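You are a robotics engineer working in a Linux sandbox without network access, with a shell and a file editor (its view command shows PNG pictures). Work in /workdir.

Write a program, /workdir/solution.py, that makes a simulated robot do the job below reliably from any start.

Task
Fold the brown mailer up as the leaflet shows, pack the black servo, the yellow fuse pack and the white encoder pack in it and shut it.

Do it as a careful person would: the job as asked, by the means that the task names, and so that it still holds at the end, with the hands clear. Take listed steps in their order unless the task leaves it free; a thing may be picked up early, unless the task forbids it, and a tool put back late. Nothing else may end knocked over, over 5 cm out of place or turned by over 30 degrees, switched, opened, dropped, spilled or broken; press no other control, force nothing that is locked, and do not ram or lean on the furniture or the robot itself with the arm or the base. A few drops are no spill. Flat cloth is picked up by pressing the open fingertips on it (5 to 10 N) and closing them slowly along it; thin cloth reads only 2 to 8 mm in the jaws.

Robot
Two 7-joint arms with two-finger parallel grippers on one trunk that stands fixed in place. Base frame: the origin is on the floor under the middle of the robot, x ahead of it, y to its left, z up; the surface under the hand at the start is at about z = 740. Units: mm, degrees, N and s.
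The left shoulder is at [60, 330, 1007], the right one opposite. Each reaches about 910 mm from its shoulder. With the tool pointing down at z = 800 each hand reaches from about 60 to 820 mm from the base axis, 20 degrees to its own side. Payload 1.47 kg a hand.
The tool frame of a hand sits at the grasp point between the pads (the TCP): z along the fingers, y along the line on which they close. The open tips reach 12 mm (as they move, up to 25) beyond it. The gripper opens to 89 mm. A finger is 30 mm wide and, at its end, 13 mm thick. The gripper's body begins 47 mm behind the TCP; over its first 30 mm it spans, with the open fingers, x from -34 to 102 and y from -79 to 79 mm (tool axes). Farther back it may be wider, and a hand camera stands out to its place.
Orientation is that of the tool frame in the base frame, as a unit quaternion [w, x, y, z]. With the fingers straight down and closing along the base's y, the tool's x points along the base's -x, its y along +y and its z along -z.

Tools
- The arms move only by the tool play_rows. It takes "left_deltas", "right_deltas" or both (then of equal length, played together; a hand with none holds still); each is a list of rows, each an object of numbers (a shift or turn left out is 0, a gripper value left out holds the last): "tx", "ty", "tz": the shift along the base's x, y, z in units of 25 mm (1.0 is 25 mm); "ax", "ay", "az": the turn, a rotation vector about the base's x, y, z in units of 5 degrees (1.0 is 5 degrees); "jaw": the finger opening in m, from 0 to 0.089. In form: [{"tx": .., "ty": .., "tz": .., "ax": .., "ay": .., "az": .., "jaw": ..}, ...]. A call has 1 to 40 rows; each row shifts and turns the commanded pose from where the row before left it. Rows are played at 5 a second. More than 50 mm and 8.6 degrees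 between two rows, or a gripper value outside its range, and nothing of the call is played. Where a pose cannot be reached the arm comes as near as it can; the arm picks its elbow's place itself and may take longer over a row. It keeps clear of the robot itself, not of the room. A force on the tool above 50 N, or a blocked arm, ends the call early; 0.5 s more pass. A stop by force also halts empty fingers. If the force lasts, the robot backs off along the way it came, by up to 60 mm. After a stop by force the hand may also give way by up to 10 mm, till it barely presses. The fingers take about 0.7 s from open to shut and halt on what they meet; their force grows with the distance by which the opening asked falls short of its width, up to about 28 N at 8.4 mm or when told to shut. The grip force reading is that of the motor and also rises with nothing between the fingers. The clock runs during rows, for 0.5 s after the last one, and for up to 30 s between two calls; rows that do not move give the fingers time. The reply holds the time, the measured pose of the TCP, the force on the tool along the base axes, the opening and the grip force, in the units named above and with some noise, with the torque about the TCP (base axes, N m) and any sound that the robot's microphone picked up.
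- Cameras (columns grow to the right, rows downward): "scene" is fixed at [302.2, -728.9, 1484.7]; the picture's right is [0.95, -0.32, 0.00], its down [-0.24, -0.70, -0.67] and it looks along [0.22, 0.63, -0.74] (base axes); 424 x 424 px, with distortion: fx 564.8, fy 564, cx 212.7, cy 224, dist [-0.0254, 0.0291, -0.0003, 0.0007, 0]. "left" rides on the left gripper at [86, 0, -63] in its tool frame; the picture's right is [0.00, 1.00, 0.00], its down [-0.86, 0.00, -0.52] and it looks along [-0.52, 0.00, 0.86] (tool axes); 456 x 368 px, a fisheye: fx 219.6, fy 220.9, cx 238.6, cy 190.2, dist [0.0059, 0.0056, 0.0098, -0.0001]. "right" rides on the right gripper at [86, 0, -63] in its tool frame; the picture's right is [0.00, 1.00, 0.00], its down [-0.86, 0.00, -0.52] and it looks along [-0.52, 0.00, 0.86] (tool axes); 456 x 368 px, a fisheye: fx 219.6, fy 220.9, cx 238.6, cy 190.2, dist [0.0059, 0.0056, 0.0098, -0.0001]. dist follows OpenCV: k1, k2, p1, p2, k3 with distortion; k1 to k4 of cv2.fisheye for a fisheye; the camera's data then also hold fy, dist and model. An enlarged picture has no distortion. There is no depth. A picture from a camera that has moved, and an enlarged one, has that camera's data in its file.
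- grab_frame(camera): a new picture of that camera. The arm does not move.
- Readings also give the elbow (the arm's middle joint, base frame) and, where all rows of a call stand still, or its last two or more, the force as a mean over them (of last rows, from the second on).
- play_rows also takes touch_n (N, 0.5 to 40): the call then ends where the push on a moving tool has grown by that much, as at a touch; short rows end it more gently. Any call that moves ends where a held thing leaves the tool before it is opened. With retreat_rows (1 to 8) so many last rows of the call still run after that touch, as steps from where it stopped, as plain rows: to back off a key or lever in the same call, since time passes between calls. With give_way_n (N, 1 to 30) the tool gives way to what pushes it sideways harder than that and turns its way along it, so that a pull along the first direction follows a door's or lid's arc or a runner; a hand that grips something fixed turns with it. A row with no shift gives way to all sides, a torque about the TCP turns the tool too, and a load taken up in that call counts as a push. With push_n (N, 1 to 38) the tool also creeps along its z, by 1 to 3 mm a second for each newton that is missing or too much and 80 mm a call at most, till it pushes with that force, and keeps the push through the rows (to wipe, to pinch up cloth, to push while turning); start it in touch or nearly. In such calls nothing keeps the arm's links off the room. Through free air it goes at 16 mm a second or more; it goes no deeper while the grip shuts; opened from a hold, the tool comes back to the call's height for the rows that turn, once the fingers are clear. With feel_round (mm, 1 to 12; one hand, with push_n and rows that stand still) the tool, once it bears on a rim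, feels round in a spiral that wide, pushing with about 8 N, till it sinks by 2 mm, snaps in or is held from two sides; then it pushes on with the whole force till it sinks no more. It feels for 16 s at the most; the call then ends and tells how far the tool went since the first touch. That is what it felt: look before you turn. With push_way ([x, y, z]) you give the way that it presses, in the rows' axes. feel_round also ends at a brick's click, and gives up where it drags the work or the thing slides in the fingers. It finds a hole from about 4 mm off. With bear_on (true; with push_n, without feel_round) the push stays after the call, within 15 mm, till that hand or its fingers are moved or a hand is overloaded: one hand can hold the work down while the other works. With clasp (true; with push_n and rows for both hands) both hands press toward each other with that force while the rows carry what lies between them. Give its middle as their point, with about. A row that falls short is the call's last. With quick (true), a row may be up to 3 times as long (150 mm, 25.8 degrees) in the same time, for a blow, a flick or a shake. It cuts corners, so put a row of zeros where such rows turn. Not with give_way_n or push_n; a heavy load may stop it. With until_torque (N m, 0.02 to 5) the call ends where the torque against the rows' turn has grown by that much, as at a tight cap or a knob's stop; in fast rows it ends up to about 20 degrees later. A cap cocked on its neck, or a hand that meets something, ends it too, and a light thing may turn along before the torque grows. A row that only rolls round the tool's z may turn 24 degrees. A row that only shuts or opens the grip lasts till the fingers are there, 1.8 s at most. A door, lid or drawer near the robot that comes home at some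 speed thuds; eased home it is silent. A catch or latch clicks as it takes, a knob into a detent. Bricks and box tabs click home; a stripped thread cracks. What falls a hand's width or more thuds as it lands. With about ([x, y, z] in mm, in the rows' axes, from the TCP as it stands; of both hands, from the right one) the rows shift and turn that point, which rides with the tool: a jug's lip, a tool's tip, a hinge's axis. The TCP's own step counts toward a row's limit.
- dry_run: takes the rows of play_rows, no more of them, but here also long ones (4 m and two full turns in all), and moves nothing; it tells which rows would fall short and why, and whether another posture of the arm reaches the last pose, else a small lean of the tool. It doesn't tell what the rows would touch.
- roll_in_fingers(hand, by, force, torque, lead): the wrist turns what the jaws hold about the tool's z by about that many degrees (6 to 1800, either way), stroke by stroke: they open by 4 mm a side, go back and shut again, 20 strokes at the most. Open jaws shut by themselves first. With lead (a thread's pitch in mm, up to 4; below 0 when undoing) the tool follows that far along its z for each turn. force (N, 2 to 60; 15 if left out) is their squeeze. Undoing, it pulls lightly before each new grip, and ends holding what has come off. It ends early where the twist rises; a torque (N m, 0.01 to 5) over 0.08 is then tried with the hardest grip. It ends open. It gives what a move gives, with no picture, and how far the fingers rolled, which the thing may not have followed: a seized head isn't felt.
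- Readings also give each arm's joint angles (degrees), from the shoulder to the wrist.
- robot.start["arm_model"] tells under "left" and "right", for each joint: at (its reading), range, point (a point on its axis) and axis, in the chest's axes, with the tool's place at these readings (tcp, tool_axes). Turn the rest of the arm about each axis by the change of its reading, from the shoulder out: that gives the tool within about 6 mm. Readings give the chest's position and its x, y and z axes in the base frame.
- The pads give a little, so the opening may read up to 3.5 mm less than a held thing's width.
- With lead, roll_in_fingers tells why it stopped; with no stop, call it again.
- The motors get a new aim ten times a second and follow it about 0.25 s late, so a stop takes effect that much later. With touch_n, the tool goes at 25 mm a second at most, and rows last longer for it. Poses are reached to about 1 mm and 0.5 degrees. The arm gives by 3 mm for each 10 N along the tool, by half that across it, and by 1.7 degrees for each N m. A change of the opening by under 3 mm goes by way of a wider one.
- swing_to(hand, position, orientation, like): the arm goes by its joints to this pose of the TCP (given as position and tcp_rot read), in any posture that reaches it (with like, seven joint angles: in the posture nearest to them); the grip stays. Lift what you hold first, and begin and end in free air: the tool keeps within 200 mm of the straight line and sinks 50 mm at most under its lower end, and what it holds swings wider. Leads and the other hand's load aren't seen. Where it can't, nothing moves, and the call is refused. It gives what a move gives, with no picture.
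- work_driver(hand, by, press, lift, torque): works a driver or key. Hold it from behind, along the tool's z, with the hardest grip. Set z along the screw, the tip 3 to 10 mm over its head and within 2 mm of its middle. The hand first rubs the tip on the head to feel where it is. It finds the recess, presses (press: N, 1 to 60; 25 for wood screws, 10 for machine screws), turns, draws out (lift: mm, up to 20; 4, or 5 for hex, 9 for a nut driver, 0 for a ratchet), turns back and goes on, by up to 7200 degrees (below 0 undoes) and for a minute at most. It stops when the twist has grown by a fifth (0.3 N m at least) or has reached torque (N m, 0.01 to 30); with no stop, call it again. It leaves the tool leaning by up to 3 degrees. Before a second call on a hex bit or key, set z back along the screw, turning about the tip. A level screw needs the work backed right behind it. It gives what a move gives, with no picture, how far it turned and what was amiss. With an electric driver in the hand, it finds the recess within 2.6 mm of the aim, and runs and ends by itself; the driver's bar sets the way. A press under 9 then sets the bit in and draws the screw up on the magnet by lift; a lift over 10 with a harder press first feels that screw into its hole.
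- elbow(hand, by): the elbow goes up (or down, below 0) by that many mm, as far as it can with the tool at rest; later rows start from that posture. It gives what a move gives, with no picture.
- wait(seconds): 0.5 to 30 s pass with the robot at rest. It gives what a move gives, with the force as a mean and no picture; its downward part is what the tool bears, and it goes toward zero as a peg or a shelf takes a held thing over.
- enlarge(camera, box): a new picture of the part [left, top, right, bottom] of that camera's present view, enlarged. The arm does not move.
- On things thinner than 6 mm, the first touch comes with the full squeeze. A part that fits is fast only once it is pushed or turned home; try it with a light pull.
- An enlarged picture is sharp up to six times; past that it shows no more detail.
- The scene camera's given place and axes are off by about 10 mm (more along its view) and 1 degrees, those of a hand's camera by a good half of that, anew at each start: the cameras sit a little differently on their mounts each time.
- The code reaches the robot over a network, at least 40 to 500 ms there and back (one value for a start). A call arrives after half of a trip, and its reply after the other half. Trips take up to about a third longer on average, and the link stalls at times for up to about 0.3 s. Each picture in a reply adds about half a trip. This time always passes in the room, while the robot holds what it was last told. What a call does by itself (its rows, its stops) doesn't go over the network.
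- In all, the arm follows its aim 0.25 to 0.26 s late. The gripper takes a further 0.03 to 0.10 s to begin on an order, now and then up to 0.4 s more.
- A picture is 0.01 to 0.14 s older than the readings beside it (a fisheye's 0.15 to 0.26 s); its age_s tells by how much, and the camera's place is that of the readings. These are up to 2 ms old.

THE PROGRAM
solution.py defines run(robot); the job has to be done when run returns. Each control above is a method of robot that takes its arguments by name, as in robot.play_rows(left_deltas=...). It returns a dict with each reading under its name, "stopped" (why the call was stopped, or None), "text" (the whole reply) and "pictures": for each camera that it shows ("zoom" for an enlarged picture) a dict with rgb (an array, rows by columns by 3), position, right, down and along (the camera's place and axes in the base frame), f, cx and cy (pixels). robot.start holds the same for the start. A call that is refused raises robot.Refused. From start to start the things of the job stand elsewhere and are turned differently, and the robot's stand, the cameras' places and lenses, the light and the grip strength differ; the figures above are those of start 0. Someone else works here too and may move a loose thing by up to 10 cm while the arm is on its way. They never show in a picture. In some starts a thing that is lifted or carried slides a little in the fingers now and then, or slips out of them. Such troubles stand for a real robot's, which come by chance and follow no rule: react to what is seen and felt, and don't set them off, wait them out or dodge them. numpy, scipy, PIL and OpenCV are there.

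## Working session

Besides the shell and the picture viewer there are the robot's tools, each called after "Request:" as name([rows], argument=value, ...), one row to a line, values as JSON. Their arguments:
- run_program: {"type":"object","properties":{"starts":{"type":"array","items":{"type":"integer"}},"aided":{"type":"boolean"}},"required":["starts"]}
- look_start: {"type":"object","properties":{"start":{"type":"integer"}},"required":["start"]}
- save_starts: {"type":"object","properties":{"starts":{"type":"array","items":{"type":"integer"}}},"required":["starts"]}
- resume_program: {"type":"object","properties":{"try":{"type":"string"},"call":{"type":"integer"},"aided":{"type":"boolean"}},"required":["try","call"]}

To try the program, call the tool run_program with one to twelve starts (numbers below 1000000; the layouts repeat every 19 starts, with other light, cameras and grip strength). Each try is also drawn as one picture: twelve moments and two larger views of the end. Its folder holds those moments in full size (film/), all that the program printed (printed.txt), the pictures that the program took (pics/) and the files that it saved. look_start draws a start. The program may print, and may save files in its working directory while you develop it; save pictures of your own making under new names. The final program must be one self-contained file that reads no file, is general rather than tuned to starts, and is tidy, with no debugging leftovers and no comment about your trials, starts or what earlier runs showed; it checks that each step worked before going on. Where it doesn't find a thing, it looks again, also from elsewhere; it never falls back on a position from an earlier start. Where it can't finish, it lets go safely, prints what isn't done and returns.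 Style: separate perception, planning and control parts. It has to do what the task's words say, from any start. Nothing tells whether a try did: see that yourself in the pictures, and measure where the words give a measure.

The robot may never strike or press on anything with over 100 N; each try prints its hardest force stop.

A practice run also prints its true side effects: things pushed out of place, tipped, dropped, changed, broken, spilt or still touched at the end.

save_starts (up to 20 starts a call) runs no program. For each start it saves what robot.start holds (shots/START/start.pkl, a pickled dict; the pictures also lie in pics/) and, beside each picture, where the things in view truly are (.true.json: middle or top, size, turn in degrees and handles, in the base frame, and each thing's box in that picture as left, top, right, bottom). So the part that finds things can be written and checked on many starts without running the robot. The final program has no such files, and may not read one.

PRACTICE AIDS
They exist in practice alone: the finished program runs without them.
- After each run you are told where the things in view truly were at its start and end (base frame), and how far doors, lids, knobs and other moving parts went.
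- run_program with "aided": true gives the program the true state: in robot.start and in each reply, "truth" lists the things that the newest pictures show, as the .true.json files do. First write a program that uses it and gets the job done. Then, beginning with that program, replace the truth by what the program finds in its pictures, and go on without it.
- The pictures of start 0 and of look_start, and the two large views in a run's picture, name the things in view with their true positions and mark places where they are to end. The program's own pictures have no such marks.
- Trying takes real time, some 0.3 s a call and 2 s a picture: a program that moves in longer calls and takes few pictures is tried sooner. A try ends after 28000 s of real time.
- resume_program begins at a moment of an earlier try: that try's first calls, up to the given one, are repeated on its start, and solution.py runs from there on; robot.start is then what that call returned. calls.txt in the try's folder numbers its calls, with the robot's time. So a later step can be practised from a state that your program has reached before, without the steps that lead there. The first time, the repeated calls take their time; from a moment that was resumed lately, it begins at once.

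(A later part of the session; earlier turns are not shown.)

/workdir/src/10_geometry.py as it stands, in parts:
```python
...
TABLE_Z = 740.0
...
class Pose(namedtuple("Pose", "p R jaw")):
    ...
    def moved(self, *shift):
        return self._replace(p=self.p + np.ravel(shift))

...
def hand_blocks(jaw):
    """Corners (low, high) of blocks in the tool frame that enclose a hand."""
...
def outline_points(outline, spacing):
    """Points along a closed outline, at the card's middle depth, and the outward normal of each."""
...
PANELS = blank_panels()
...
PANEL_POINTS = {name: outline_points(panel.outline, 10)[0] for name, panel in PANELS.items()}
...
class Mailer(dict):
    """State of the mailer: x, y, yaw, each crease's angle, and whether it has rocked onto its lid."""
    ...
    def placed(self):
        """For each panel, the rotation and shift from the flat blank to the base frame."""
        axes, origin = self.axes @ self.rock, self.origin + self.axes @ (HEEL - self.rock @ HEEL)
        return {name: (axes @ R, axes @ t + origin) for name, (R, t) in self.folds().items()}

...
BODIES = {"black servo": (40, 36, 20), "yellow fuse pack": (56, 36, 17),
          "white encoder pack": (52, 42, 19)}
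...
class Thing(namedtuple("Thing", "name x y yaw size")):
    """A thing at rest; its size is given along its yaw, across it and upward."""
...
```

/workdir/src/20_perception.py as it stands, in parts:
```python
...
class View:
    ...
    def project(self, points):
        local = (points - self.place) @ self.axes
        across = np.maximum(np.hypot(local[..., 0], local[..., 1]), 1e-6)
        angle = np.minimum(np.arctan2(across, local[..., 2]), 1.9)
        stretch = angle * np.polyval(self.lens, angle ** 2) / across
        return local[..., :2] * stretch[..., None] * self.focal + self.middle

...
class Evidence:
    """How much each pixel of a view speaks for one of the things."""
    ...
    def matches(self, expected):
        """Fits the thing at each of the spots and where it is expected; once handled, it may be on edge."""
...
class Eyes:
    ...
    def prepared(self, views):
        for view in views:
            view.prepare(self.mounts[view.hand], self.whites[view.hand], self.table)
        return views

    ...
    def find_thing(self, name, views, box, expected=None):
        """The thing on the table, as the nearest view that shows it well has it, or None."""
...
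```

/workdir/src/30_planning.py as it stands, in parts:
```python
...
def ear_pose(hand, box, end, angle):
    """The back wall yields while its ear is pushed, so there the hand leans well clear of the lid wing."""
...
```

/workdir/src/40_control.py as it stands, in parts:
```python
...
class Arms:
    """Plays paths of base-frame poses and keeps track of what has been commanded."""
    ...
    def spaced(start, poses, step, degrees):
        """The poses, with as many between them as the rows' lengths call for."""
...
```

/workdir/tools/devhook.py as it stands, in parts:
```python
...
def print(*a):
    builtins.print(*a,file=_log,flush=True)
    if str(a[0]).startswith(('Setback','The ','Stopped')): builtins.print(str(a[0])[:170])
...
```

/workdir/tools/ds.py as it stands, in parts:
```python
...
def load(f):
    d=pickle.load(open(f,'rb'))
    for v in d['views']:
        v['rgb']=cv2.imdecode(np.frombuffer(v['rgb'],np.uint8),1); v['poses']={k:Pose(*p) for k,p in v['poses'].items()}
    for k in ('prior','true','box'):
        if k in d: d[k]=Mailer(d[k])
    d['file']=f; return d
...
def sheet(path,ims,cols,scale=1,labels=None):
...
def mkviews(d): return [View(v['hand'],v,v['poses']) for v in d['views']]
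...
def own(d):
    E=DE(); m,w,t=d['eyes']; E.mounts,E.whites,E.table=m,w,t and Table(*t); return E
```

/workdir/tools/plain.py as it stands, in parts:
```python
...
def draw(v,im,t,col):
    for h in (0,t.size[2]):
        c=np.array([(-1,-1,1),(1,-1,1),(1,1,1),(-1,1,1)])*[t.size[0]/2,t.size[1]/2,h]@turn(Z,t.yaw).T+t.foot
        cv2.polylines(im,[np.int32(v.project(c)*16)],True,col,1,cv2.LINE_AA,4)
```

```bash
cd /workdir; cat src/10_geometry.py; cat tools/standup.py; cat tools/plain.py; cat tools/mk.sh
```

```text
"""Folds a roll-end mailer from its flat blank, packs three things in it and shuts it.

Units are mm, degrees and N. The mailer's frame has its origin on the table under the middle
of the base panel, with u toward the lid, v to the left and z up.
"""
import itertools
from collections import namedtuple

import cv2
import numpy as np
from scipy.ndimage import median_filter
from scipy.spatial.transform import Rotation


# =============================================================================================
# Geometry and models
# =============================================================================================

X, Y, Z = np.eye(3)
TABLE_Z = 740.0
HANDS = ("left", "right")
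SIDE = {"left": 1, "right": -1}
OTHER = {"left": "right", "right": "left"}


class Setback(Exception):
    """A step went wrong in a way that another attempt may mend."""


class Unfinished(Exception):
    """The job can't be carried on."""


def sin(degrees):
    return np.sin(np.radians(degrees))


def cos(degrees):
    return np.cos(np.radians(degrees))


def tan(degrees):
    return np.tan(np.radians(degrees))


def wrap(degrees, period=360):
    return (degrees + period / 2) % period - period / 2


def ramp(x, keys, values):
    return float(np.interp(x, keys, values))


def unit(vector):
    vector = np.asarray(vector, float)
    return vector / np.linalg.norm(vector, axis=-1, keepdims=True)


def turn(axis, degrees=1.0):
    """Rotation matrix of the rotation vector axis * degrees."""
    return cv2.Rodrigues(np.radians(np.asarray(axis, float) * degrees))[0]


def rotation_vector(matrix):
    return Rotation.from_matrix(matrix).as_rotvec(degrees=True)


def frame(z, x):
    """Right-handed axes with the given z and with x as near to the given one as can be."""
    z = unit(z)
    x = unit(np.asarray(x, float) - z * (z @ x))
    return np.column_stack([x, np.cross(z, x), z])


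class Pose(namedtuple("Pose", "p R jaw")):
    """Place and axes of a tool, and the opening of its fingers (None: as it is)."""

    def moved(self, *shift):
        return self._replace(p=self.p + np.ravel(shift))

    def backed(self, distance):
        return self.moved(-self.R[:, 2] * distance)

    def opened(self, jaw):
        return self._replace(jaw=jaw)

    def turned(self, rotation, about):
        return Pose(about + rotation @ (self.p - about), rotation @ self.R, self.jaw)


# ---- The hands

def camera_way(hand, heading):
    """Where a hand's camera stands: 0 toward the robot, 90 toward the other arm."""
    return np.array([-cos(heading), -SIDE[hand] * sin(heading), 0.0])


def hand_axes(hand, heading=0, ahead=0, outward=0):
    """Axes of a hand that points down, its wrist leaning ahead and to its own side."""
    return frame([-tan(ahead), -SIDE[hand] * tan(outward), -1], camera_way(hand, heading))


def split_axes(hand, R):
    """The lean (a level rotation vector) and the heading that make up a hand's axes."""
    axis = np.cross(-Z, R[:, 2])
    size = np.linalg.norm(axis)
    lean = axis / max(size, 1e-9) * np.degrees(np.arctan2(size, -R[2, 2]))
    x = turn(lean).T @ R[:, 0]
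    return lean, np.degrees(np.arctan2(-SIDE[hand] * x[1], -x[0]))


def from_shoulder(hand, point):
    """The level way from the hand's shoulder to a point."""
    return (point - [60, 330 * SIDE[hand], 0]) * [1, 1, 0]


def bearing(hand, point):
    """By what angle the arm is turned inward when its hand is at the point."""
    x, y, _ = from_shoulder(hand, point)
    return float(np.degrees(np.arctan2(-SIDE[hand] * y, x)))


def least_heading(hand, point):
    """The heading at which the wrist's last joint nears its end; it has 330 degrees from there."""
    return 12 - bearing(hand, point)


def wound(hand, pose):
    """The pose's heading, as counted within the wrist's range."""
    low = least_heading(hand, pose.p) - 15
    return (split_axes(hand, pose.R)[1] - low) % 360 + low


def tip_reach(jaw):
    """How far the fingertips reach beyond the TCP."""
    return ramp(jaw, [0, 15, 30, 45, 60, 75, 89], [24.3, 25.2, 25.0, 23.7, 21.0, 17.3, 12.2])


def tips_at(point, R, jaw=0):
    """The pose that has the point midway between the fingertips."""
    return Pose(np.asarray(point, float) - R[:, 2] * tip_reach(jaw), R, jaw)


def touching(point, R, way, jaw=0):
    """The pose whose foremost fingertip corner, seen along the way, is at the point."""
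    corner = np.clip((R.T @ way)[:2] / 0.1, -1, 1) * [15, 6.5 + jaw / 2]
    return tips_at(point - R[:, :2] @ corner, R, jaw)


def hand_blocks(jaw):
    """Corners (low, high) of blocks in the tool frame that enclose a hand."""
    tip, half = tip_reach(jaw), jaw / 2
    finger = [((-15, half, tip - 38), (15, half + 6.5, tip)),
              ((-8, half + 6.5, tip - 48), (8, half + 13, tip - 9)),
              ((-12, half + 2, tip - 68), (12, half + 30, tip - 48)),
              ((-6, 50, -88), (6, 86, -44))]
    body = [((-20, -50, -78), (28, 50, -48)), ((-56, -45, -152), (37, 45, -78)),
            ((-45, -45, -300), (45, 45, -152)), ((36, -15, -125), (102, 15, -60))]
    blocks = np.array(finger + list(np.array(finger) * [1, -1, 1]) + body, float)
    return blocks.min(axis=1), blocks.max(axis=1)


# ---- The mailer

CARD = 2.8
HEEL = np.array([56.0, 0, 0])
Panel = namedtuple("Panel", "parent hinge axis outline")


def blank_panels():
    """The panels of the flat blank, each with the crease about which it folds up."""
    def both_halves(half):
        return half + [(u, -v) for u, v in reversed(half)]

    panels = {
        "base": Panel(None, (0, 0), Y, both_halves([(-56, 88), (56, 88)])),
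        "front wall": Panel("base", (-56, 0), Y, both_halves(
            [(-108, 0.1), (-111.2, 7.8), (-119, 11), (-119, 85), (-56, 85)])),
        "back wall": Panel("base", (56, 0), -Y, both_halves([(56, 85), (119, 85)])),
        "lid": Panel("back wall", (119, 0), -Y, both_halves([(119, 77), (229, 77)])),
        "tuck flap": Panel("lid", (229, 0), -Y, both_halves(
            [(229, 72.3), (266, 72.3), (273.7, 70.8), (280.1, 66.4), (284.5, 60), (286, 52.3)]))}
    ear = [(117, 85), (115.3, 112), (101, 137), (62.5, 137), (59.3, 134), (59.3, 85)]
    inner = [(54, 158.5), (51, 219), (41, 219), (40, 222.5), (20, 222.5), (19, 219)]
    for hand, s in SIDE.items():
        for name, parent, hinge, outline in (
                ("front ear", "front wall", 85, [(-u, v) for u, v in ear]),
                ("back ear", "back wall", 85, ear),
                ("outer wall", "base", 88, [(-58, 88), (58, 88), (58, 151.5), (-58, 151.5)]),
                ("wall top", f"{hand} outer wall", 151.5,
                 [(-55, 151.5), (55, 151.5), (55, 158.5), (-55, 158.5)]),
                ("inner wall", f"{hand} wall top", 158.5,
                 inner + [(-u, v) for u, v in reversed(inner)]),
                ("lid wing", "lid", 77, [(122, 77), (124, 88), (131, 99), (142, 111), (156, 122),
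                                         (169, 130.5), (204, 130.5), (222.5, 77)])):
            panels[f"{hand} {name}"] = Panel(parent, (0, hinge * s), X * s,
                                             [(u, v * s) for u, v in outline])
    return panels


def outline_points(outline, spacing):
    """Points along a closed outline, at the card's middle depth, and the outward normal of each."""
    corners = np.array([(u, v, CARD / 2) for u, v in outline])
    sides = np.roll(corners, -1, axis=0) - corners
    winding = np.sign(np.cross(corners, sides)[:, 2].sum())
    points, normals = [], []
    for corner, side in zip(corners, sides):
        count = int(np.linalg.norm(side) / spacing + 0.5)
        points += [corner + side * (k + 0.5) / count for k in range(count)]
        normals += [unit(np.cross(side, Z)) * winding for _ in range(count)]
    return np.array(points), np.array(normals)


def rim_points(outline, spacing):
    """The corners of an outline and points between them, at the card's middle depth."""
    corners = np.array([(u, v, CARD / 2) for u, v in outline])
    return np.vstack([np.linspace(a, b, int(np.linalg.norm(b - a) / spacing) + 1, endpoint=False)
                      for a, b in zip(corners, np.roll(corners, -1, axis=0))])


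PANELS = blank_panels()
SMALL_FLAPS = [f"{hand} {name}" for hand in HANDS for name in ("front ear", "back ear", "lid wing")]
SPRINGY = ["front wall", "back wall", "lid", "tuck flap"] + SMALL_FLAPS
SIDE_SHAPES = {"flat": (0, 0, 0), "raised": (22, 0, 0), "bent": (46, 30, 0), "sprung": (48, 52, 46),
               "standing": (89.5, 84, 95.5)}
PANEL_POINTS = {name: outline_points(panel.outline, 10)[0] for name, panel in PANELS.items()}


def side_angles(hand, shape):
    return {f"{hand} {name}": angle
            for name, angle in zip(("outer wall", "wall top", "inner wall"), SIDE_SHAPES[shape])}


class Mailer(dict):
    """State of the mailer: x, y, yaw, each crease's angle, and whether it has rocked onto its lid."""

    def __missing__(self, key):
        return 0.0

    def but(self, changes):
        return Mailer({**self, **changes})

    @property
    def origin(self):
        return np.array([self["x"], self["y"], TABLE_Z])

    @property
    def axes(self):
        return turn(Z, self["yaw"])

    @property
    def rock(self):
        return turn(Y, self["rocked"] * self["back wall"])

    def toward(self, other, share):
        return self.but({key: self[key] + (other[key] - self[key]) * share for key in ("x", "y", "yaw")})

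    def near(self, other, distance, degrees, sideways=None):
        return (abs(self["x"] - other["x"]) < distance and abs(self["yaw"] - other["yaw"]) < degrees
                and abs(self["y"] - other["y"]) < (sideways or distance))

    def folds(self):
        """For each panel, the rotation and shift from the flat blank to the mailer's frame."""
        found = {}
        for name, panel in PANELS.items():
            R, t = found.get(panel.parent, (np.eye(3), np.zeros(3)))
            hinge, fold = np.array([*panel.hinge, CARD / 2]), turn(panel.axis, self[name])
            found[name] = R @ fold, R @ (hinge - fold @ hinge) + t
        return found

    def spot(self, name, u, v, depth=0.0):
        """A point of a panel, at a depth from its outside, and the panel's axes."""
        R, t = self.folds()[name]
        return R @ [u, v, depth] + t, R

    def placed(self):
        """For each panel, the rotation and shift from the flat blank to the base frame."""
        axes, origin = self.axes @ self.rock, self.origin + self.axes @ (HEEL - self.rock @ HEEL)
        return {name: (axes @ R, axes @ t + origin) for name, (R, t) in self.folds().items()}

    def to_base(self, pose):
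        return Pose(self.origin + self.axes @ pose.p, self.axes @ pose.R, pose.jaw)

    def from_base(self, point):
        return self.axes.T @ (point - self.origin)


# ---- The things to pack

BODIES = {"black servo": (40, 36, 20), "yellow fuse pack": (56, 36, 17),
          "white encoder pack": (52, 42, 19)}


def block_corners(place, length, width, height):
    """The upper corners of a block that stands on the table at (x, y, yaw)."""
    corners = np.array([(-1, -1, 2), (1, -1, 2), (1, 1, 2), (-1, 1, 2)]) / 2 * [length, width, height]
    return corners @ turn(Z, place[2]).T + [*place[:2], TABLE_Z]


class Thing(namedtuple("Thing", "name x y yaw size")):
    """A thing at rest; its size is given along its yaw, across it and upward."""

    @property
    def foot(self):
        return np.array([self.x, self.y, TABLE_Z])

    @property
    def rim(self):
        corners = block_corners((self.x, self.y, self.yaw), *self.size)
        return np.vstack(np.linspace(corners, np.roll(corners, 1, axis=0), 5, endpoint=False))

    def carried(self, start, end):
        """The thing, once a hand has taken it at one pose and set it down at another."""
        spin = end.R @ start.R.T
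        x, y, _ = end.p + spin @ (self.foot - start.p)
        return self._replace(x=x, y=y, yaw=self.yaw + rotation_vector(spin)[2])


# ---- DEV: stands things on edge
def stand_up(s,name,lengthwise):
    hand=s.sight(name); s.places=choose_places(s.box,s.eyes.table,s.things.values())
    spots=parking_spots(hand,s.things[name],s.neighbours(name),s.places,s.eyes.table)
    grasp=s.pick(hand,name,lambda t: grasps(hand,t,lengthwise,(35,)))
    if grasp is None: print('The trial could not reach',name); return
    if name[0]=='b' : grasp=grasp._replace(width=s.arms.width(hand))
    L=BODIES[name][1 if lengthwise else 0]+(14 if name[0]=='b' and not lengthwise else 0)
    R=turn(Z,165*SIDE[hand])@hand_axes(hand,0,55)
    spot=[q for q in spots if q[0]>520][0]; pose=tips_at([*spot,TABLE_Z+L/2+1],R,grasp.width)
    s.arms.shift(hand,0,0,95,step=20,carrying=True)
    s.arms.travel({hand:[pose.moved(0,0,90).opened(None)]},carrying=True)
    s.arms.follow(hand,[pose.moved(0,0,12).opened(None),pose.moved(0,0,-6).opened(None)],step=4,touch_n=2,carrying=True)
    s.arms.grip(hand,min(89,s.arms.width(hand)+22),still=2); del s.picked_at[hand]
    s.arms.follow(hand,[s.arms.aim[hand].backed(40),s.arms.aim[hand].backed(60).moved(0,0,110)],step=20)
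    s.things[name]=s.things[name]._replace(x=spot[0]+15,y=spot[1]-10); s.withdraw(hand)
_survey=Job.survey
def survey(s,attempt):
    _survey(s,attempt); rng=np.random.default_rng(int(abs(s.box['x'])*1000))
    _ch=Job.check_held; Job.check_held=lambda *a:None
    for name in BODIES:
        lengthwise=bool(rng.random()<(0.75 if name[0]=='b' else 0.6))
        try: stand_up(s,name,lengthwise)
        except (Setback,s.arms.robot.Refused) as e: print('The trial stand-up failed',name,e); s.let_go()
    Job.check_held=_ch
    if COLLECT:
        for name in BODIES:
            spot=s.things[name].foot
            for h,d in ((150,(0,0,0)),(210,(-60,50,0)),(210,(70,-40,0))):
                try: s.look_for(name,spot+d,h)
                except Setback as e: print('The look failed',e); s.let_go()
            hand=s.hand_for(spot)
            for head in (40,100,160):
                try:
                    s.arms.travel({hand:[tips_at(spot+Z*95,hand_axes(hand,head,-10),70)]}); s.eyes.find_thing(name,s.eyes.views([hand]),s.box)
                except Setback as e: print('The look failed',e); s.let_go()
            s.withdraw(hand)
        raise Unfinished('trial over')
Job.survey=survey
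COLLECT=0
"""views of a plain run's pictures"""
exec(open('/workdir/tools/ds.py').read())
import json
from PIL import Image
CAM=np.array([[0,1,0],[-0.857,0,-0.515],[-0.515,0,0.857]]).T
def pic(f,jaw=89):
    c=json.load(open(f[:-3]+'json')); c['rgb']=np.array(Image.open(f).convert('RGB')); hand=f.split('_')[-1][:-4]
    A=np.column_stack([c[k] for k in('right','down','along')]); U,_,Vt=np.linalg.svd(A@CAM.T); R=U@Vt
    v=View(hand,c,{hand:Pose(np.array(c['position'])-R@[86,0,-63],R,jaw)}); v.rgb=c['rgb']; v.file=f; return v
def plain_eyes(run):
    fs=[f for f in sorted(glob.glob(f'/workdir/runs/{run}/pics/*.png')) if '000_' not in f]
    E=DE(); V=[pic(f) for f in fs[:4]]; b=E.find_blank(E.prepared(V[:2])); b=E.calibrate(E.prepared(V),b); return E,b,fs
def draw(v,im,t,col):
    for h in (0,t.size[2]):
        c=np.array([(-1,-1,1),(1,-1,1),(1,1,1),(-1,1,1)])*[t.size[0]/2,t.size[1]/2,h]@turn(Z,t.yaw).T+t.foot
        cv2.polylines(im,[np.int32(v.project(c)*16)],True,col,1,cv2.LINE_AA,4)
cd /workdir
case "$1" in
 truth) cat src/*.py tools/devhook.py tools/truthhook.py;;
 dev) cat src/*.py tools/devhook.py tools/eyehook.py;;
 *) cat src/*.py;;
esac > solution.py
[ -n "$2" ] && cat $2 >> solution.py
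python3 -c "import ast;ast.parse(open('solution.py').read())"
```

```bash
cd /workdir; cat tools/ds.py; cat tmp/show.py; cat tools/eyehook.py; ls runs/066_start11 | head -20; grep -n -i "white\|Setback" runs/066_start11/printed.txt | head -30; grep -n "white" runs/066_start11/log.txt | head -40
```

```text
"""dataset access + program source"""
import sys,glob,pickle,time,os,numpy as np,cv2
exec(''.join(open(f).read() for f in sorted(glob.glob('/workdir/src/*.py'))))
def load(f):
    d=pickle.load(open(f,'rb'))
    for v in d['views']:
        v['rgb']=cv2.imdecode(np.frombuffer(v['rgb'],np.uint8),1); v['poses']={k:Pose(*p) for k,p in v['poses'].items()}
    for k in ('prior','true','box'):
        if k in d: d[k]=Mailer(d[k])
    d['file']=f; return d
def files(run,kind='*'): return sorted(glob.glob(f'/workdir/runs/{run}/v*_{kind}.pkl'))
def sheet(path,ims,cols,scale=1,labels=None):
    ims=[cv2.resize(i,None,fx=scale,fy=scale,interpolation=cv2.INTER_AREA if scale<1 else cv2.INTER_LINEAR) for i in ims]
    h=max(i.shape[0] for i in ims); w=max(i.shape[1] for i in ims); o=np.zeros((h*-(-len(ims)//cols),w*cols,3),np.uint8)
    for k,i in enumerate(ims):
        if i.ndim==2: i=np.dstack([i]*3)
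        i=np.ascontiguousarray(i)
        if labels: cv2.putText(i,str(labels[k]),(3,13),0,0.45,(255,0,0),1)
        o[k//cols*h:k//cols*h+i.shape[0],k%cols*w:k%cols*w+i.shape[1]]=i
    cv2.imwrite(path,o[...,::-1])
SHORT=lambda n:''.join({'left':'L','right':'R','lid':'lid','tuck':'tuck','flap':'','wall':'w','wing':'g'}.get(w,w[0]) for w in n.split())
def brief(b): return '(%.1f,%.1f,%.1f) '%(b['x'],b['y'],b['yaw'])+' '.join('%s=%.0f'%(SHORT(k),v) for k,v in b.items() if k not in('x','y','yaw') and abs(v)>0.6)
def mkviews(d): return [View(v['hand'],v,v['poses']) for v in d['views']]
def fixrock(b):
    b=Mailer(b)
    if 'rock' in b: b['rocked']=float(b.pop('rock')>12)
    return b
class DE(Eyes):
    def __init__(s): Eyes.__init__(s,None,None)
    def views(s,hands): return s.prepared(s.cur)
RUNS=[r for r in [os.path.basename(os.path.dirname(f)) for f in sorted(glob.glob('/workdir/runs/*/v002_calib.pkl'))] if r[:3] not in ('053','055')]
def eyes_for(run):
    E=DE(); d=load(files(run,'calib')[0]); V=E.prepared(mkviews(d)); b0=E.find_blank(V[:2]); b=E.calibrate(E.prepared(V),b0); return E,V,b0,b,d
def overlay(v,box,rgb):
    im=cv2.resize(np.uint8(255*(rgb/255)**0.7),None,fx=2,fy=2); im[~cv2.resize(np.uint8(v.usable),None,fx=2,fy=2).astype(bool),2]=160
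    for p in np.split(v.project(RIMS.placed(box)),RIMS.breaks): cv2.polylines(im,[np.int32((p*2+0.5)*16)],True,(0,255,255),1,cv2.LINE_AA,4)
    s=Silhouette(v,box,4)
    for p,w,o,t in zip(s.target,s.weight,s.offset,s.on_table): cv2.circle(im,tuple(np.int32(p*2+1).tolist()),2,(0,255,0) if w>0.4 and abs(o)<1.8 else (255,0,0) if t else (255,255,0),-1)
    return im
def cached(run):
    m,w,t=pickle.load(open('/workdir/tools/cache.pkl','rb'))[run]; E=DE(); E.mounts,E.whites,E.table=m,w,Table(*t); return E
def own(d):
    E=DE(); m,w,t=d['eyes']; E.mounts,E.whites,E.table=m,w,t and Table(*t); return E
exec(open('/workdir/tools/plain.py').read())
L=[(11,11),(11,13),(11,17),(11,23),(30,12),(30,19),(30,23),(3,15),(3,17),(3,21),(14,11),(14,14),(14,15),(14,17),(26,7),(26,9),(26,27),(26,29),(36,10),(36,14)]
ims=[];lab=[]
for s,k in L:
    d=load(f'/workdir/runs/065_start{s}/v{k:03d}_thing.pkl'); E=own(d); v=E.prepared(mkviews(d))[0]; n=d['name']; t=d['all'][n]
    a,b,c=BODIES[n]; ev=Evidence(v,n,d['box']); M=sorted(ev.matches([(a,b,c),(a,c,b),(b,c,a)]),reverse=True)
    print(s,k,n,t['centre'],t['tilt'])
    for m,th in M[:3]: print('     %.2f'%m,np.round(th[1:4]),th.size,[round(float(g(th[1:4],th.size)),2) for g in (ev.score,ev.outline,ev.printed)])
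    im=np.uint8(255*(d['views'][0]['rgb']/255)**0.75).copy(); p=v.project(np.array(t['centre'])).astype(int)
    x,y=np.clip(p[0]-75,0,456-150),np.clip(p[1]-75,0,368-150)
    body=np.uint8(np.dstack([(ev.body+1)*127]*3)); 
    if M: draw(v,body,M[0][1],(0,255,255))
    ims.append(np.hstack([im[y:y+150,x:x+150],body[y:y+150,x:x+150]])); lab.append(f'{s} {k}')
sheet('/workdir/tmp/s.png',ims,4,1.5,lab)


# ---- DEV: perception logged against truth, saving all views
import pickle
from scipy.optimize import least_squares
SHORT=lambda n:''.join({'left':'L','right':'R','lid':'lid','tuck':'tuck','flap':'','wall':'w','wing':'g'}.get(w,w[0]) for w in n.split())
def brief(b): return '(%.1f,%.1f,%.1f) '%(b['x'],b['y'],b['yaw'])+' '.join('%s=%.0f'%(SHORT(k),v) for k,v in b.items() if k not in('x','y','yaw') and abs(v)>0.6)
def true_box(T,prior):
    b=Mailer(prior); data=[]
    for n,t in T.items():
        if 'now' in t: b[n[13:]]=t['now']
    for n,t in T.items():
        if 'now' in t:
            k=n[13:]; pn=PANELS[k]; u={'front ear':-88.2,'back ear':88.2,'lid wing':172.3}.get(k.split(' ',1)[-1],pn.hinge[0])
            data.append((pn.parent,np.array([u,pn.hinge[1],1.4]),np.array(t['pivot'])))
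    if 'brown mailer' in T:
        t=T['brown mailer']; data.append(('base',np.array([0,0,1.4]),np.array(t['centre']))); b.update(x=t['centre'][0],y=t['centre'][1],yaw=t['yaw']+90,rocked=t['tilt']/max(b['back wall'],5))
    if len(data)<3: return b
    keys=('x','y','yaw','rocked'); x0=np.array([b[k] for k in keys],float)
    def f(x):
        P=b.but(dict(zip(keys,x))).placed(); return np.r_[np.concatenate([P[n][0]@p+P[n][1]-q for n,p,q in data]),(x-x0)[2:]*[0.7,50]]
    return b.but(dict(zip(keys,map(float,least_squares(f,x0,loss='soft_l1').x))))
_Eyes=Eyes
class LogEyes(_Eyes):
    n=0; all={}
    def views(s,hands):
        out=[]; s.T={}; poses={k:s.arms.pose(k) for k in HANDS}
        for h in hands:
            r=s.robot.grab_frame(camera=h); c=dict(r['pictures'][h]); s.T.update({t['name']:t for t in r.get('truth',[])})
            v=View(h,c,poses); c['rgb']=cv2.imencode('.png',c['rgb'])[1].tobytes(); c['hand']=h; c['poses']={k:tuple(p) for k,p in poses.items()}; v.raw=c; out.append(v)
        s.all={**s.all,**s.T}; s.last=out
        return s.prepared(out)
    def save(s,kind,views,**d):
        LogEyes.n+=1; d={k:(dict(v) if isinstance(v,Mailer) else v) for k,v in d.items()}
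        pickle.dump(dict(kind=kind,T=s.T,views=[v.raw for v in views],eyes=(s.mounts,s.whites,s.table and tuple(s.table)),**d),open('v%03d_%s.pkl'%(LogEyes.n,kind),'wb'))
    def diff(s,b,T):
        if not s.T: return ''
        return ' | err %s '%np.round([b[k]-T[k] for k in('x','y','yaw')],1)+' '.join('%s%+.0f'%(SHORT(k),b[k]-T[k]) for k in T if k not in('x','y','yaw') and abs(b[k]-T[k])>(0.6 if k=='rocked' else 3.5))
    def find_blank(s,views): s.save('blank',views); return _Eyes.find_blank(s,views)
    def calibrate(s,views,box):
        T=true_box(s.all,box); s.save('calib',views,true=T,all=s.all); b=_Eyes.calibrate(s,views,box); print('start',brief(b),s.diff(b,T),np.round(s.table,2)); return b
    def find_thing(s,name,views,box,expected=None):
        s.save('thing',views,name=name,box=box,all=s.all); th=_Eyes.find_thing(s,name,views,box,expected); t=s.all.get(name)
        print('  v%d'%LogEyes.n,name,th and (np.round(th[1:4]).tolist(),th.size),t and th and 'err %s tilt %s'%(np.round([th.x-t['centre'][0],th.y-t['centre'][1],wrap(th.yaw-t['yaw'],180)]),t['tilt']) or t and t['centre'] or ''); return th
    def track(s,box,loose):
        b=None
        try: b=_Eyes.track(s,box,loose); return b
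        finally:
            T=true_box(s.T,b or box); s.save('track',s.last,prior=box,loose=loose,true=T,found=b)
            print('  v%d t%.0f'%(LogEyes.n,s.arms.reply['clock']),b and 'ag%.2f '%agreement(s.last,b)+brief(b)+s.diff(b,T) or 'LOST '+brief(T))
    def is_packed(s,name,box):
        r=_Eyes.is_packed(s,name,box); t=s.all.get(name); s.save('packed',s.last,name=name,box=box)
        print('   packed',name,r,[[int(area_in_box(v,box,n)) for v in s.last] for n in BODIES],t and (box.from_base(np.array(t['centre'])).round(),t['yaw'],t['tilt'])); return r
Eyes=LogEyes
calls.txt
film
film.png
log.txt
pics
printed.txt
solution.py
v001_blank.pkl
v002_calib.pkl
v003_thing.pkl
v004_thing.pkl
v005_thing.pkl
v006_thing.pkl
v007_thing.pkl
v008_thing.pkl
v009_thing.pkl
v010_thing.pkl
v011_thing.pkl
v012_track.pkl
v013_track.pkl
1:Setback while trying to pack the white encoder pack: the white encoder pack is no longer where it was seen
2:Setback while trying to pack the white encoder pack: the white encoder pack is no longer where it was seen
3:Setback while trying to pack the white encoder pack: the white encoder pack is no longer where it was seen
4:Setback while trying to pack the white encoder pack: the white encoder pack is no longer where it was seen
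5:Stopped: couldn't pack the white encoder pack. Not done: pack the white encoder pack; fold the left lid wing in; fold the right lid wing in; bend the tuck flap; shut the 
7:  v5 white encoder pack ([477.0, -316.0, 15.0], (52, 42, 19)) err [-2.  1. -3.] tilt 0
15:  v10 white encoder pack ([476.0, -315.0, 16.0], (52, 42, 19)) err [-3.  2. -2.] tilt 0
16:  v11 white encoder pack ([477.0, -317.0, 16.0], (52, 42, 19)) err [-2.  0. -2.] tilt 0
93:## pack the white encoder pack t728
94:  v44 white encoder pack ([559.0, -299.0, 102.0], (42, 19, 52)) err [-2.  1.  2.] tilt 90
95:  v45 white encoder pack None [561.0, -300.0, 766.0]
96:Setback while trying to pack the white encoder pack: the white encoder pack is no longer where it was seen
99:  v47 white encoder pack ([558.0, -298.0, 104.0], (42, 19, 52)) err [-3.  2.  4.] tilt 90
100:  v48 white encoder pack None [561.0, -300.0, 766.0]
101:Setback while trying to pack the white encoder pack: the white encoder pack is no longer where it was seen
104:  v50 white encoder pack ([558.0, -298.0, 104.0], (42, 19, 52)) err [-3.  2.  4.] tilt 90
105:  v51 white encoder pack None [561.0, -300.0, 766.0]
106:Setback while trying to pack the white encoder pack: the white encoder pack is no longer where it was seen
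109:  v53 white encoder pack ([558.0, -298.0, 106.0], (42, 19, 52)) err [-3.  2.  6.] tilt 90
110:  v54 white encoder pack None [561.0, -300.0, 766.0]
111:Setback while trying to pack the white encoder pack: the white encoder pack is no longer where it was seen
113:Stopped: couldn't pack the white encoder pack. Not done: pack the white encoder pack; fold the left lid wing in; fold the right lid wing in; bend the tuck flap; shut the lid
```

```bash
cd /workdir; cat > tmp/w.py <<'E'
exec(open('/workdir/tools/plain.py').read())
L=[(11,45),(3,47),(26,42),(40,47),(42,55)]
ims=[];lab=[]
for s,k in L:
    d0=load(f'/workdir/runs/066_start{s}/v{k-1:03d}_thing.pkl'); E=own(d0); n=d0['name']
    exp=E.find_thing(n,E.prepared(mkviews(d0)),d0['box'],Thing(n,0,0,0,BODIES[n]))
    d=load(f'/workdir/runs/066_start{s}/v{k:03d}_thing.pkl'); v=E.prepared(mkviews(d))[0]; t=d['all'][n]
    ev=Evidence(v,n,d['box']); M=list(ev.matches(exp))
    print(s,k,n,t['centre'],t['tilt'],exp and np.round(exp[1:4]),exp and exp.size)
    for m in M[:1]+sorted(M[1:],key=lambda m:-m.merit)[:2]: th=m.thing; print('     %.2f'%m.merit,np.round(th[1:4]),th.size,[round(float(g(th[1:4],th.size)),2) for g in (ev.score,ev.outline,ev.printed)])
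    im=np.uint8(255*(d['views'][0]['rgb']/255)**0.75).copy(); p=v.project(np.array(t['centre'])).astype(int)
    x,y=np.clip(p[0]-100,0,456-200),np.clip(p[1]-100,0,368-200)
    body=np.uint8(np.dstack([(ev.body+1)*127]*3)); 
    if M: draw(v,body,M[0].thing,(0,255,255))
    ims.append(np.vstack([im[y:y+200,x:x+200],body[y:y+200,x:x+200]])); lab.append(f'{s} {k}')
sheet('/workdir/tmp/s.png',ims,5,1.4,lab)
E
python3 tmp/w.py
```

```text
11 45 white encoder pack [561.0, -300.0, 766.0] 90 [ 559. -299.  102.] (42, 19, 52)
     0.30 [ 560. -300.  105.] (42, 19, 52) [0.07, 0.59, 0.06]
     0.20 [ 560. -300.  105.] (42, 19, 52) [0.07, 0.6, 0.06]
     0.07 [ 555. -305.  105.] (52, 19, 42) [-0.0, 0.43, 0.8]
3 47 white encoder pack [564.0, -318.0, 766.0] 90 [ 561. -317.  104.] (42, 19, 52)
     0.28 [ 562. -319.  104.] (42, 19, 52) [0.03, 0.6, 0.07]
     0.27 [ 582. -127.  157.] (52, 42, 19) [0.76, 0.09, 0.33]
     0.17 [ 563. -319.  105.] (42, 19, 52) [0.02, 0.6, 0.07]
26 42 white encoder pack [607.0, -318.0, 766.0] 90 [ 606. -320.  102.] (42, 19, 52)
     0.36 [ 609. -320.  106.] (42, 19, 52) [0.14, 0.6, 0.09]
     0.24 [ 608. -320.  105.] (42, 19, 52) [0.14, 0.58, 0.09]
     0.16 [ 604. -323.  105.] (52, 19, 42) [0.07, 0.42, 0.91]
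40 47 white encoder pack [562.0, -298.0, 761.0] 90 [ 563. -298.  105.] (52, 19, 42)
     0.20 [ 561. -298.  108.] (52, 19, 42) [-0.01, 0.57, 0.11]
     0.20 [ 595. -118.  149.] (52, 42, 19) [0.52, 0.07, 0.36]
     0.15 [ 562. -298.  105.] (52, 19, 42) [-0.01, 0.6, 0.11]
42 55 white encoder pack [565.0, -318.0, 761.0] 90 [ 565. -317.  104.] (52, 19, 42)
     -0.04 [ 565. -319.  103.] (52, 19, 42) [-0.34, 0.5, 0.45]
     -0.01 [ 560. -148.   93.] (52, 42, 19) [-0.07, 0.1, 0.46]
     -0.06 [ 578. -189.  168.] (42, 19, 52) [0.04, 0.13, 0.36]
```

View /workdir/tmp/s.png

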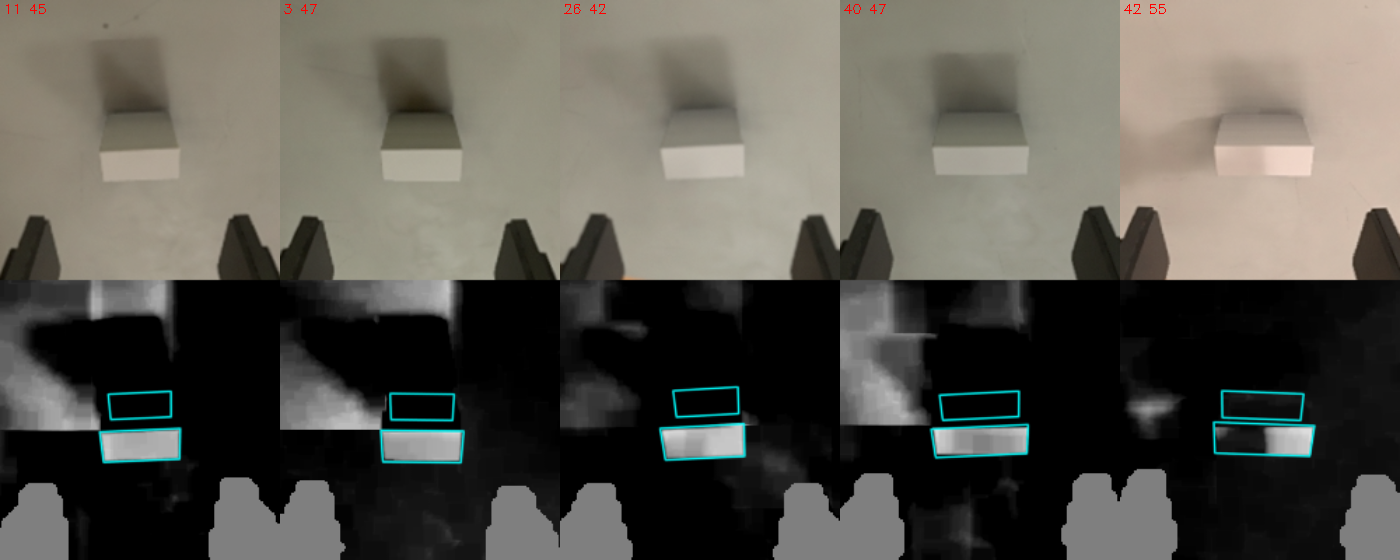

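```bash
cd /workdir; cat > tmp/e.py <<'E'
exec(open('/workdir/tools/ds.py').read())
def corners(p):
    lo,hi=hand_blocks(p.jaw or 0); C=np.array([[(lo,hi)[i][:,0],(lo,hi)[j][:,1],(lo,hi)[k][:,2]] for i in (0,1) for j in (0,1) for k in (0,1)]).transpose(0,2,1).reshape(-1,3)
    return C@p.R.T+p.p
for wall in (52,55,58,62,66,70,75):
    b=Mailer(x=0,y=0,yaw=0); b['back wall']=wall; b['front wall']=88
    st=ear_pose('left',b,'back',0).moved(14,0,0); C=corners(st)
    path=Arms.spaced(st.moved(0,55,45),[st],5,5)
    cl={}
    for name,(R,t) in b.placed().items():
        pts=PANEL_POINTS[name]@R.T+t-[0,0,TABLE_Z]; least=99
        for pose in path:
            low,high=hand_blocks(0); local=((pts-pose.p)@pose.R)[:,None]; o=np.maximum(0,np.maximum(low-local,local-high)); least=min(least,np.linalg.norm(o,axis=2).min())
        if least<25: cl[name]=round(least)
    print(wall,C[C[:,2].argmin()].round(1),cl,[round(corners(ear_pose('left',b,'back',a))[:,2].min()) for a in (0,8,16,24,35,50,65,100,165)])
E
python3 tmp/e.py; grep -n -B12 -A12 "50 N\|force" runs/066_start40/log.txt | cut -c1-260 | sed -n 1,90p
```

```text
52 [ 97.1 146.6   6.5] {'left back ear': 6} [6, 12, 15, 16, 10, 13, 9, 28, 19]
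55 [ 95.8 146.6   7.6] {'left back ear': 6} [8, 12, 15, 16, 10, 13, 9, 28, 19]
58 [ 94.4 146.6   8.6] {'left back ear': 7} [9, 13, 15, 16, 10, 13, 9, 27, 19]
62 [ 92.4 146.6   9.8] {'left back ear': 7} [10, 13, 15, 16, 10, 13, 9, 27, 19]
66 [ 90.4 146.6  10.9] {'left back ear': 7} [11, 13, 15, 16, 10, 13, 9, 27, 19]
70 [ 88.3 146.6  11.9] {'left back ear': 8, 'left lid wing': 22} [12, 14, 15, 16, 10, 13, 9, 27, 19]
75 [ 85.6 146.6  12.9] {'left back ear': 8, 'left lid wing': 14} [13, 14, 15, 16, 10, 13, 9, 26, 19]
10-   swing left [-110, 35, 123, 131, -30, 73, 14] [4, -18, -1, 133, 0, 65, -147] 3.9s
11-  v8 yellow fuse pack ([549.0, 303.0, 38.0], (56, 36, 17)) err [ 1.  1. -0.] tilt 0
12-  v9 yellow fuse pack ([549.0, 303.0, 38.0], (56, 36, 17)) err [1. 1. 0.] tilt 0
13-   swing left [-119, -30, 100, 103, -150, -74, 139] [4, -18, 0, 133, 0, 65, -147] 6.3s
14-  v10 white encoder pack ([507.0, -306.0, 91.0], (52, 42, 19)) err [ 2.  0. -0.] tilt 0
15-  v11 white encoder pack ([505.0, -306.0, 91.0], (52, 42, 19)) err [ 0.  0. -0.] tilt 0
16-   swing right [124, -38, -92, 104, 141, -78, -154] [6, -18, -3, 133, -1, 64, -146] 4.6s
17-   Q l -119:29 -29:45 -18:123 79:165 -149:6 -74:86 -163:138 r 4:123 -38:46 -91:28 74:150 -4:156 -78:96 -163:-5
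18-## make room for the blank t218
19-   Q
20-## crease the back wall t218
21-  v12 t221 ag0.97 (370.4,72.2,-5.1)  | err [0.6 0.7 0.3] 
22:   ! t231 ['stopped in row 10 (left hand): the force on the tool passed its limit at 50 N (the readings are from after the stop); the commanded pose is now the measured one'] 
23:Setback while trying to crease the back wall: stopped in row 10 (left hand): the force on the tool passed its limit at 50 N (the readings are from after the stop); the commanded pose is now the measured one
24-  v13 t237 ag0.96 (378.4,28.0,-2.0) fw=19 | err [0.4 1.4 0.3] fw+19
25-  v14 t240 ag0.97 (378.5,27.4,-1.9) fw=19 | err [0.5 0.8 0.3] 
26-  v15 t253 ag0.98 (381.4,-41.5,0.5) fw=18 | err [0.3 1.  0.2] fw+18
27-   swing right [1, -18, 2, 133, 1, 65, -150] [1, -18, 2, 133, 1, 65, 1] 3.8s
28-  v16 t263 ag0.94 (381.2,-41.3,0.4) fw=18 | err [-0.1  1.2  0.1] 
29-   ! t276 [] [[-0.0, 1.0, -1.0], [-1.0, -1.0, 24.0]]
30-  v17 t294 ag0.77 (383.1,-40.6,0.5) fw=22 bw=24 r=1 | err [0.9 1.4 0.1] fw+20 bw-7
31-   Q l 10:45 -33:21 5:56 136:160 -74:3 20:71 -154:-50 r 0:20 -27:23 1:23 124:152 -9:19 22:71 -156:15
32-## raise the front wall t294
33-  v18 t301 ag0.76 (383.3,-41.0,0.4) fw=26 bw=23 r=1 | err [1.5 1.  0.1] fw+25 bw-9
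34-   ! t332 ['stopped in row 2 (right hand): the held thing left the tool; the commanded pose is now the measured one'] 
35-  v19 t335 ag0.90 (383.9,-39.7,-0.0) Lfe=-12 Rfe=-12 fw=97 bw=28 | err [ 0.1  1.3 -0. ] Lfe-6 Rfe-6 fw+13
--
46-## fold the right ears in t401
47-   swing right [-2, -18, 5, 133, 2, 65, 92] [4, -18, -1, 133, 0, 65, -95] 4.4s
48-  v23 t410 ag0.85 (454.6,-22.1,-0.2) Lfe=-12 Rfe=-12 fw=85 bw=72 | err [1.1 0.3 0.1] Lfe-6
49-  v24 t416 ag0.85 (458.7,-22.8,-0.6) Lfe=-12 Rfe=-12 fw=89 bw=69 | err [ 1.6  0.2 -0.2] Lfe-6 Rfe-6
50-   swing right [-120, 28, 130, 131, -23, 70, -99] [3, -18, 0, 133, 0, 65, -95] 3.4s
51-  v25 t462 ag0.87 (458.0,-22.5,-0.3) Lfe=-12 Rfe=94 Rbe=95 fw=85 bw=58 | err [ 0.6 -0.1 -0. ] Lfe-6
52-   Q l 11:24 -6:11 3:18 139:148 29:51 13:42 80:92 r -119:24 -17:33 -11:140 122:166 -22:71 -45:69 -152:91
53-## fold the left ears in t462
54-   swing right [5, -18, -2, 133, 0, 64, -95] [-2, -18, 4, 133, 2, 65, 91] 4.5s
55-   swing left [2, -17, 1, 132, 1, 65, 92] [4, -18, -1, 133, 0, 65, -96] 4.5s
56-  v26 t478 ag0.83 (458.1,-21.2,-0.2) Lfe=-12 Rfe=94 Rbe=95 fw=84 bw=58 | err [0.5 1.2 0.1] 
57-  v27 t485 ag0.86 (457.8,-22.2,-0.4) Lfe=-12 Rfe=94 Rbe=95 fw=89 bw=58 | err [0.3 1.2 0.1] Lfe-6
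58:   ! t490 ['stopped in row 5 (left hand): the force on the tool passed its limit at 50 N (the readings are from after the stop); the commanded pose is now the measured one'] 
59:Setback while trying to fold the left ears in: stopped in row 5 (left hand): the force on the tool passed its limit at 50 N (the readings are from after the stop); the commanded pose is now the measured one
60-   swing left [24, -18, -19, 132, -7, 65, -93] [6, -18, -3, 133, -1, 65, -146] 1.9s
61-   swing right [-1, -17, 3, 132, 1, 65, 92] [6, -18, -3, 133, -1, 65, -146] 5.5s
62-  v28 t509 ag0.96 (458.3,-22.5,-0.0) Lfe=-12 Rfe=94 Rbe=95 fw=95 bw=71 | err [1.  1.5 0.4] Lfe-6 fw+11
63-   swing right [8, -17, -5, 132, -2, 66, -162] [-1, -18, 4, 133, 1, 65, 93] 5.7s
64-   swing left [8, -17, -5, 132, -2, 65, -162] [3, -18, 0, 133, 0, 65, -96] 2.1s
65-  v29 t524 ag0.85 (457.4,-23.5,-0.3) Lfe=-12 Rfe=94 Rbe=95 fw=87 bw=71 | err [-0.1  0.3  0.2] Lbe-7
66-  v30 t530 ag0.79 (459.8,-22.7,0.2) Lfe=-12 Rfe=94 Rbe=95 fw=89 bw=68 | err [0.2 1.1 0. ] Lfe-6 Lbe-7 Rbe+4
67-   swing left [91, 67, -119, 127, 54, 97, -166] [4, -18, -1, 133, 0, 65, -95] 3.2s
68-  v31 t575 ag0.92 (460.3,-23.9,0.0) Lfe=91 Lbe=90 Rfe=94 Rbe=95 fw=84 bw=60 | err [0.8 0.5 0.2] Rbe+4
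69-   Q l 1:132 -27:94 -118:12 120:158 -6:145 30:96 -175:92 r -1:21 -27:7 -4:18 132:151 -1:57 14:71 -161:92
70-## roll the left side in t575
71-   swing right [-4, -18, 6, 133, 2, 65, 91] [10, -18, -6, 133, -2, 65, -73] 4.0s
```

```bash
cd /workdir; sed -n 200,216p runs/066_start40/calls.txt | cut -c1-300; cat tools/devhook.py
```

```text
200 478.3 s grab_frame
201 478.5 s grab_frame
202 480.8 s play_rows
203 482.4 s play_rows
204 483.6 s play_rows
205 484.7 s play_rows
206 484.8 s grab_frame
207 485.0 s grab_frame
208 486.8 s play_rows
209 488.2 s play_rows
210 490.3 s play_rows
211 491.8 s play_rows
212 492.6 s play_rows
213 494.0 s play_rows
214 495.2 s play_rows
215 496.1 s play_rows
216 498.2 s play_rows


# ---- DEV: logging
import builtins
_log=open('log.txt','w')
def print(*a):
    builtins.print(*a,file=_log,flush=True)
    if str(a[0]).startswith(('Setback','The ','Stopped')): builtins.print(str(a[0])[:170])
_insist=Job.insist
def insist(s,what,*a): print('##',what,'t%.0f'%s.arms.reply.get('clock',0)); return _insist(s,what,*a)
Job.insist=insist
_note=Arms.note
def note(s,r):
    _note(s,r); s.calls=getattr(s,'calls',0)+1
    odd=[l[:170] for l in r['text'].split('\n') if not l.startswith(('left_','right_','chest','clock','truth','stops so far')) and 'joints allow' not in l and 'as much as was asked' not in l]
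    F=[np.linalg.norm(s.force(h)) for h in HANDS]
    if odd or max(F)>24: print('   ! t%.0f'%r['clock'],odd,[s.force(h).round().tolist() for h in HANDS] if max(F)>24 else '')
Arms.note=note
_sd=Job.check_held
def ch(s,hand,name,grasp): print('    held',name,s.arms.width(hand),'lean',grasp.lean,'head %.0f'%s.arms.heading[hand]); _sd(s,hand,name,grasp)
Job.check_held=ch
_note2=Arms.note
def note2(s,r):
    _note2(s,r)
    for h in HANDS:
        q=np.array(r[h+'_joint angles']); lo,hi=QQ.get(h,(q,q)); QQ[h]=np.minimum(lo,q),np.maximum(hi,q)
QQ={}
Arms.note=note2
_insist2=Job.insist
def insist2(s,what,*a):
    try: return _insist2(s,what,*a)
    finally:
        print('   Q',*[h[0]+' '+' '.join('%d:%d'%(a,b) for a,b in zip(*QQ[h])) for h in QQ]); QQ.clear()
Job.insist=insist2
_sw=Arms.swing
def sw(s,hand,pose):
    q=np.round(s.reply[hand+'_joint angles']).astype(int).tolist(); t=s.reply['clock']; _sw(s,hand,pose); print('   swing',hand,q,np.round(s.reply[hand+'_joint angles']).astype(int).tolist(),'%.1fs'%(s.reply['clock']-t))
Arms.swing=sw
```

```bash
cd /workdir; cat > tmp/e.py <<'E'
exec(open('/workdir/tools/ds.py').read())
def dense(name):
    P=np.array(PANELS[name].outline); import itertools
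    g=np.array(list(itertools.product(np.arange(P[:,0].min(),P[:,0].max(),2),np.arange(P[:,1].min(),P[:,1].max(),2))))
    g=[(*p,z) for p in g if cv2.pointPolygonTest(np.float32(P),tuple(map(float,p)),False)>=0 for z in (0,2.8)]
    return np.vstack([g,outline_points(PANELS[name].outline,1)[0]])
D={n:dense(n) for n in ('left back ear','left lid wing','lid','left outer wall','left inner wall')}
for ear in (0,-8):
 for du,dv,dz in ((0,55,45),(10,55,45),(18,55,45),(10,55,30),(12,60,35)):
  out=[]
  for wall in (52,58,66,75,82):
    b=Mailer(x=0,y=0,yaw=0); b['back wall']=wall; b['front wall']=88
    st=ear_pose('left',b,'back',0).moved(14,0,0); b['left back ear']=ear
    so=ear_pose('left',b,'back',0).moved(14,85,105)
    path=Arms.spaced(so,[st.moved(du,dv,dz),st],3,5)
    cl=[]
    for name in ('left back ear','left lid wing'):
        R,t=b.placed()[name]; pts=D[name]@R.T+t-[0,0,TABLE_Z]; least=99
        for pose in path:
            low,high=hand_blocks(0); local=((pts-pose.p)@pose.R)[:,None]; o=np.maximum(0,np.maximum(low-local,local-high)); least=min(least,np.linalg.norm(o,axis=2).min())
        cl.append(round(least))
    out.append((wall,*cl))
  print(ear,(du,dv,dz),out)
E
python3 tmp/e.py; grep -h "fold the .* ears" -A5 runs/06[0-6]_start*/log.txt | grep -o " bw=[0-9]*" | sort | uniq -c
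```

```text
0 (0, 55, 45) [(52, 5, 32), (58, 6, 32), (66, 7, 27), (75, 8, 13), (82, 8, 1)]
0 (10, 55, 45) [(52, 5, 32), (58, 6, 32), (66, 7, 27), (75, 8, 13), (82, 8, 1)]
0 (18, 55, 45) [(52, 5, 32), (58, 6, 32), (66, 7, 27), (75, 8, 13), (82, 8, 1)]
0 (10, 55, 30) [(52, 5, 32), (58, 6, 32), (66, 7, 27), (75, 8, 13), (82, 8, 1)]
0 (12, 60, 35) [(52, 5, 32), (58, 6, 32), (66, 7, 27), (75, 8, 13), (82, 8, 1)]
-8 (0, 55, 45) [(52, 0, 32), (58, 1, 32), (66, 1, 27), (75, 2, 13), (82, 2, 1)]
-8 (10, 55, 45) [(52, 0, 32), (58, 1, 32), (66, 1, 27), (75, 2, 13), (82, 2, 1)]
-8 (18, 55, 45) [(52, 0, 32), (58, 1, 32), (66, 1, 27), (75, 2, 13), (82, 2, 1)]
-8 (10, 55, 30) [(52, 0, 32), (58, 1, 32), (66, 1, 27), (75, 2, 13), (82, 2, 1)]
-8 (12, 60, 35) [(52, 0, 32), (58, 1, 32), (66, 1, 27), (75, 2, 13), (82, 2, 1)]
      1  bw=56
      4  bw=57
     29  bw=58
     11  bw=59
     10  bw=60
     12  bw=61
      5  bw=62
      6  bw=67
      4  bw=68
     11  bw=69
      5  bw=70
     11  bw=71
     18  bw=72
      2  bw=73
      2  bw=75
```

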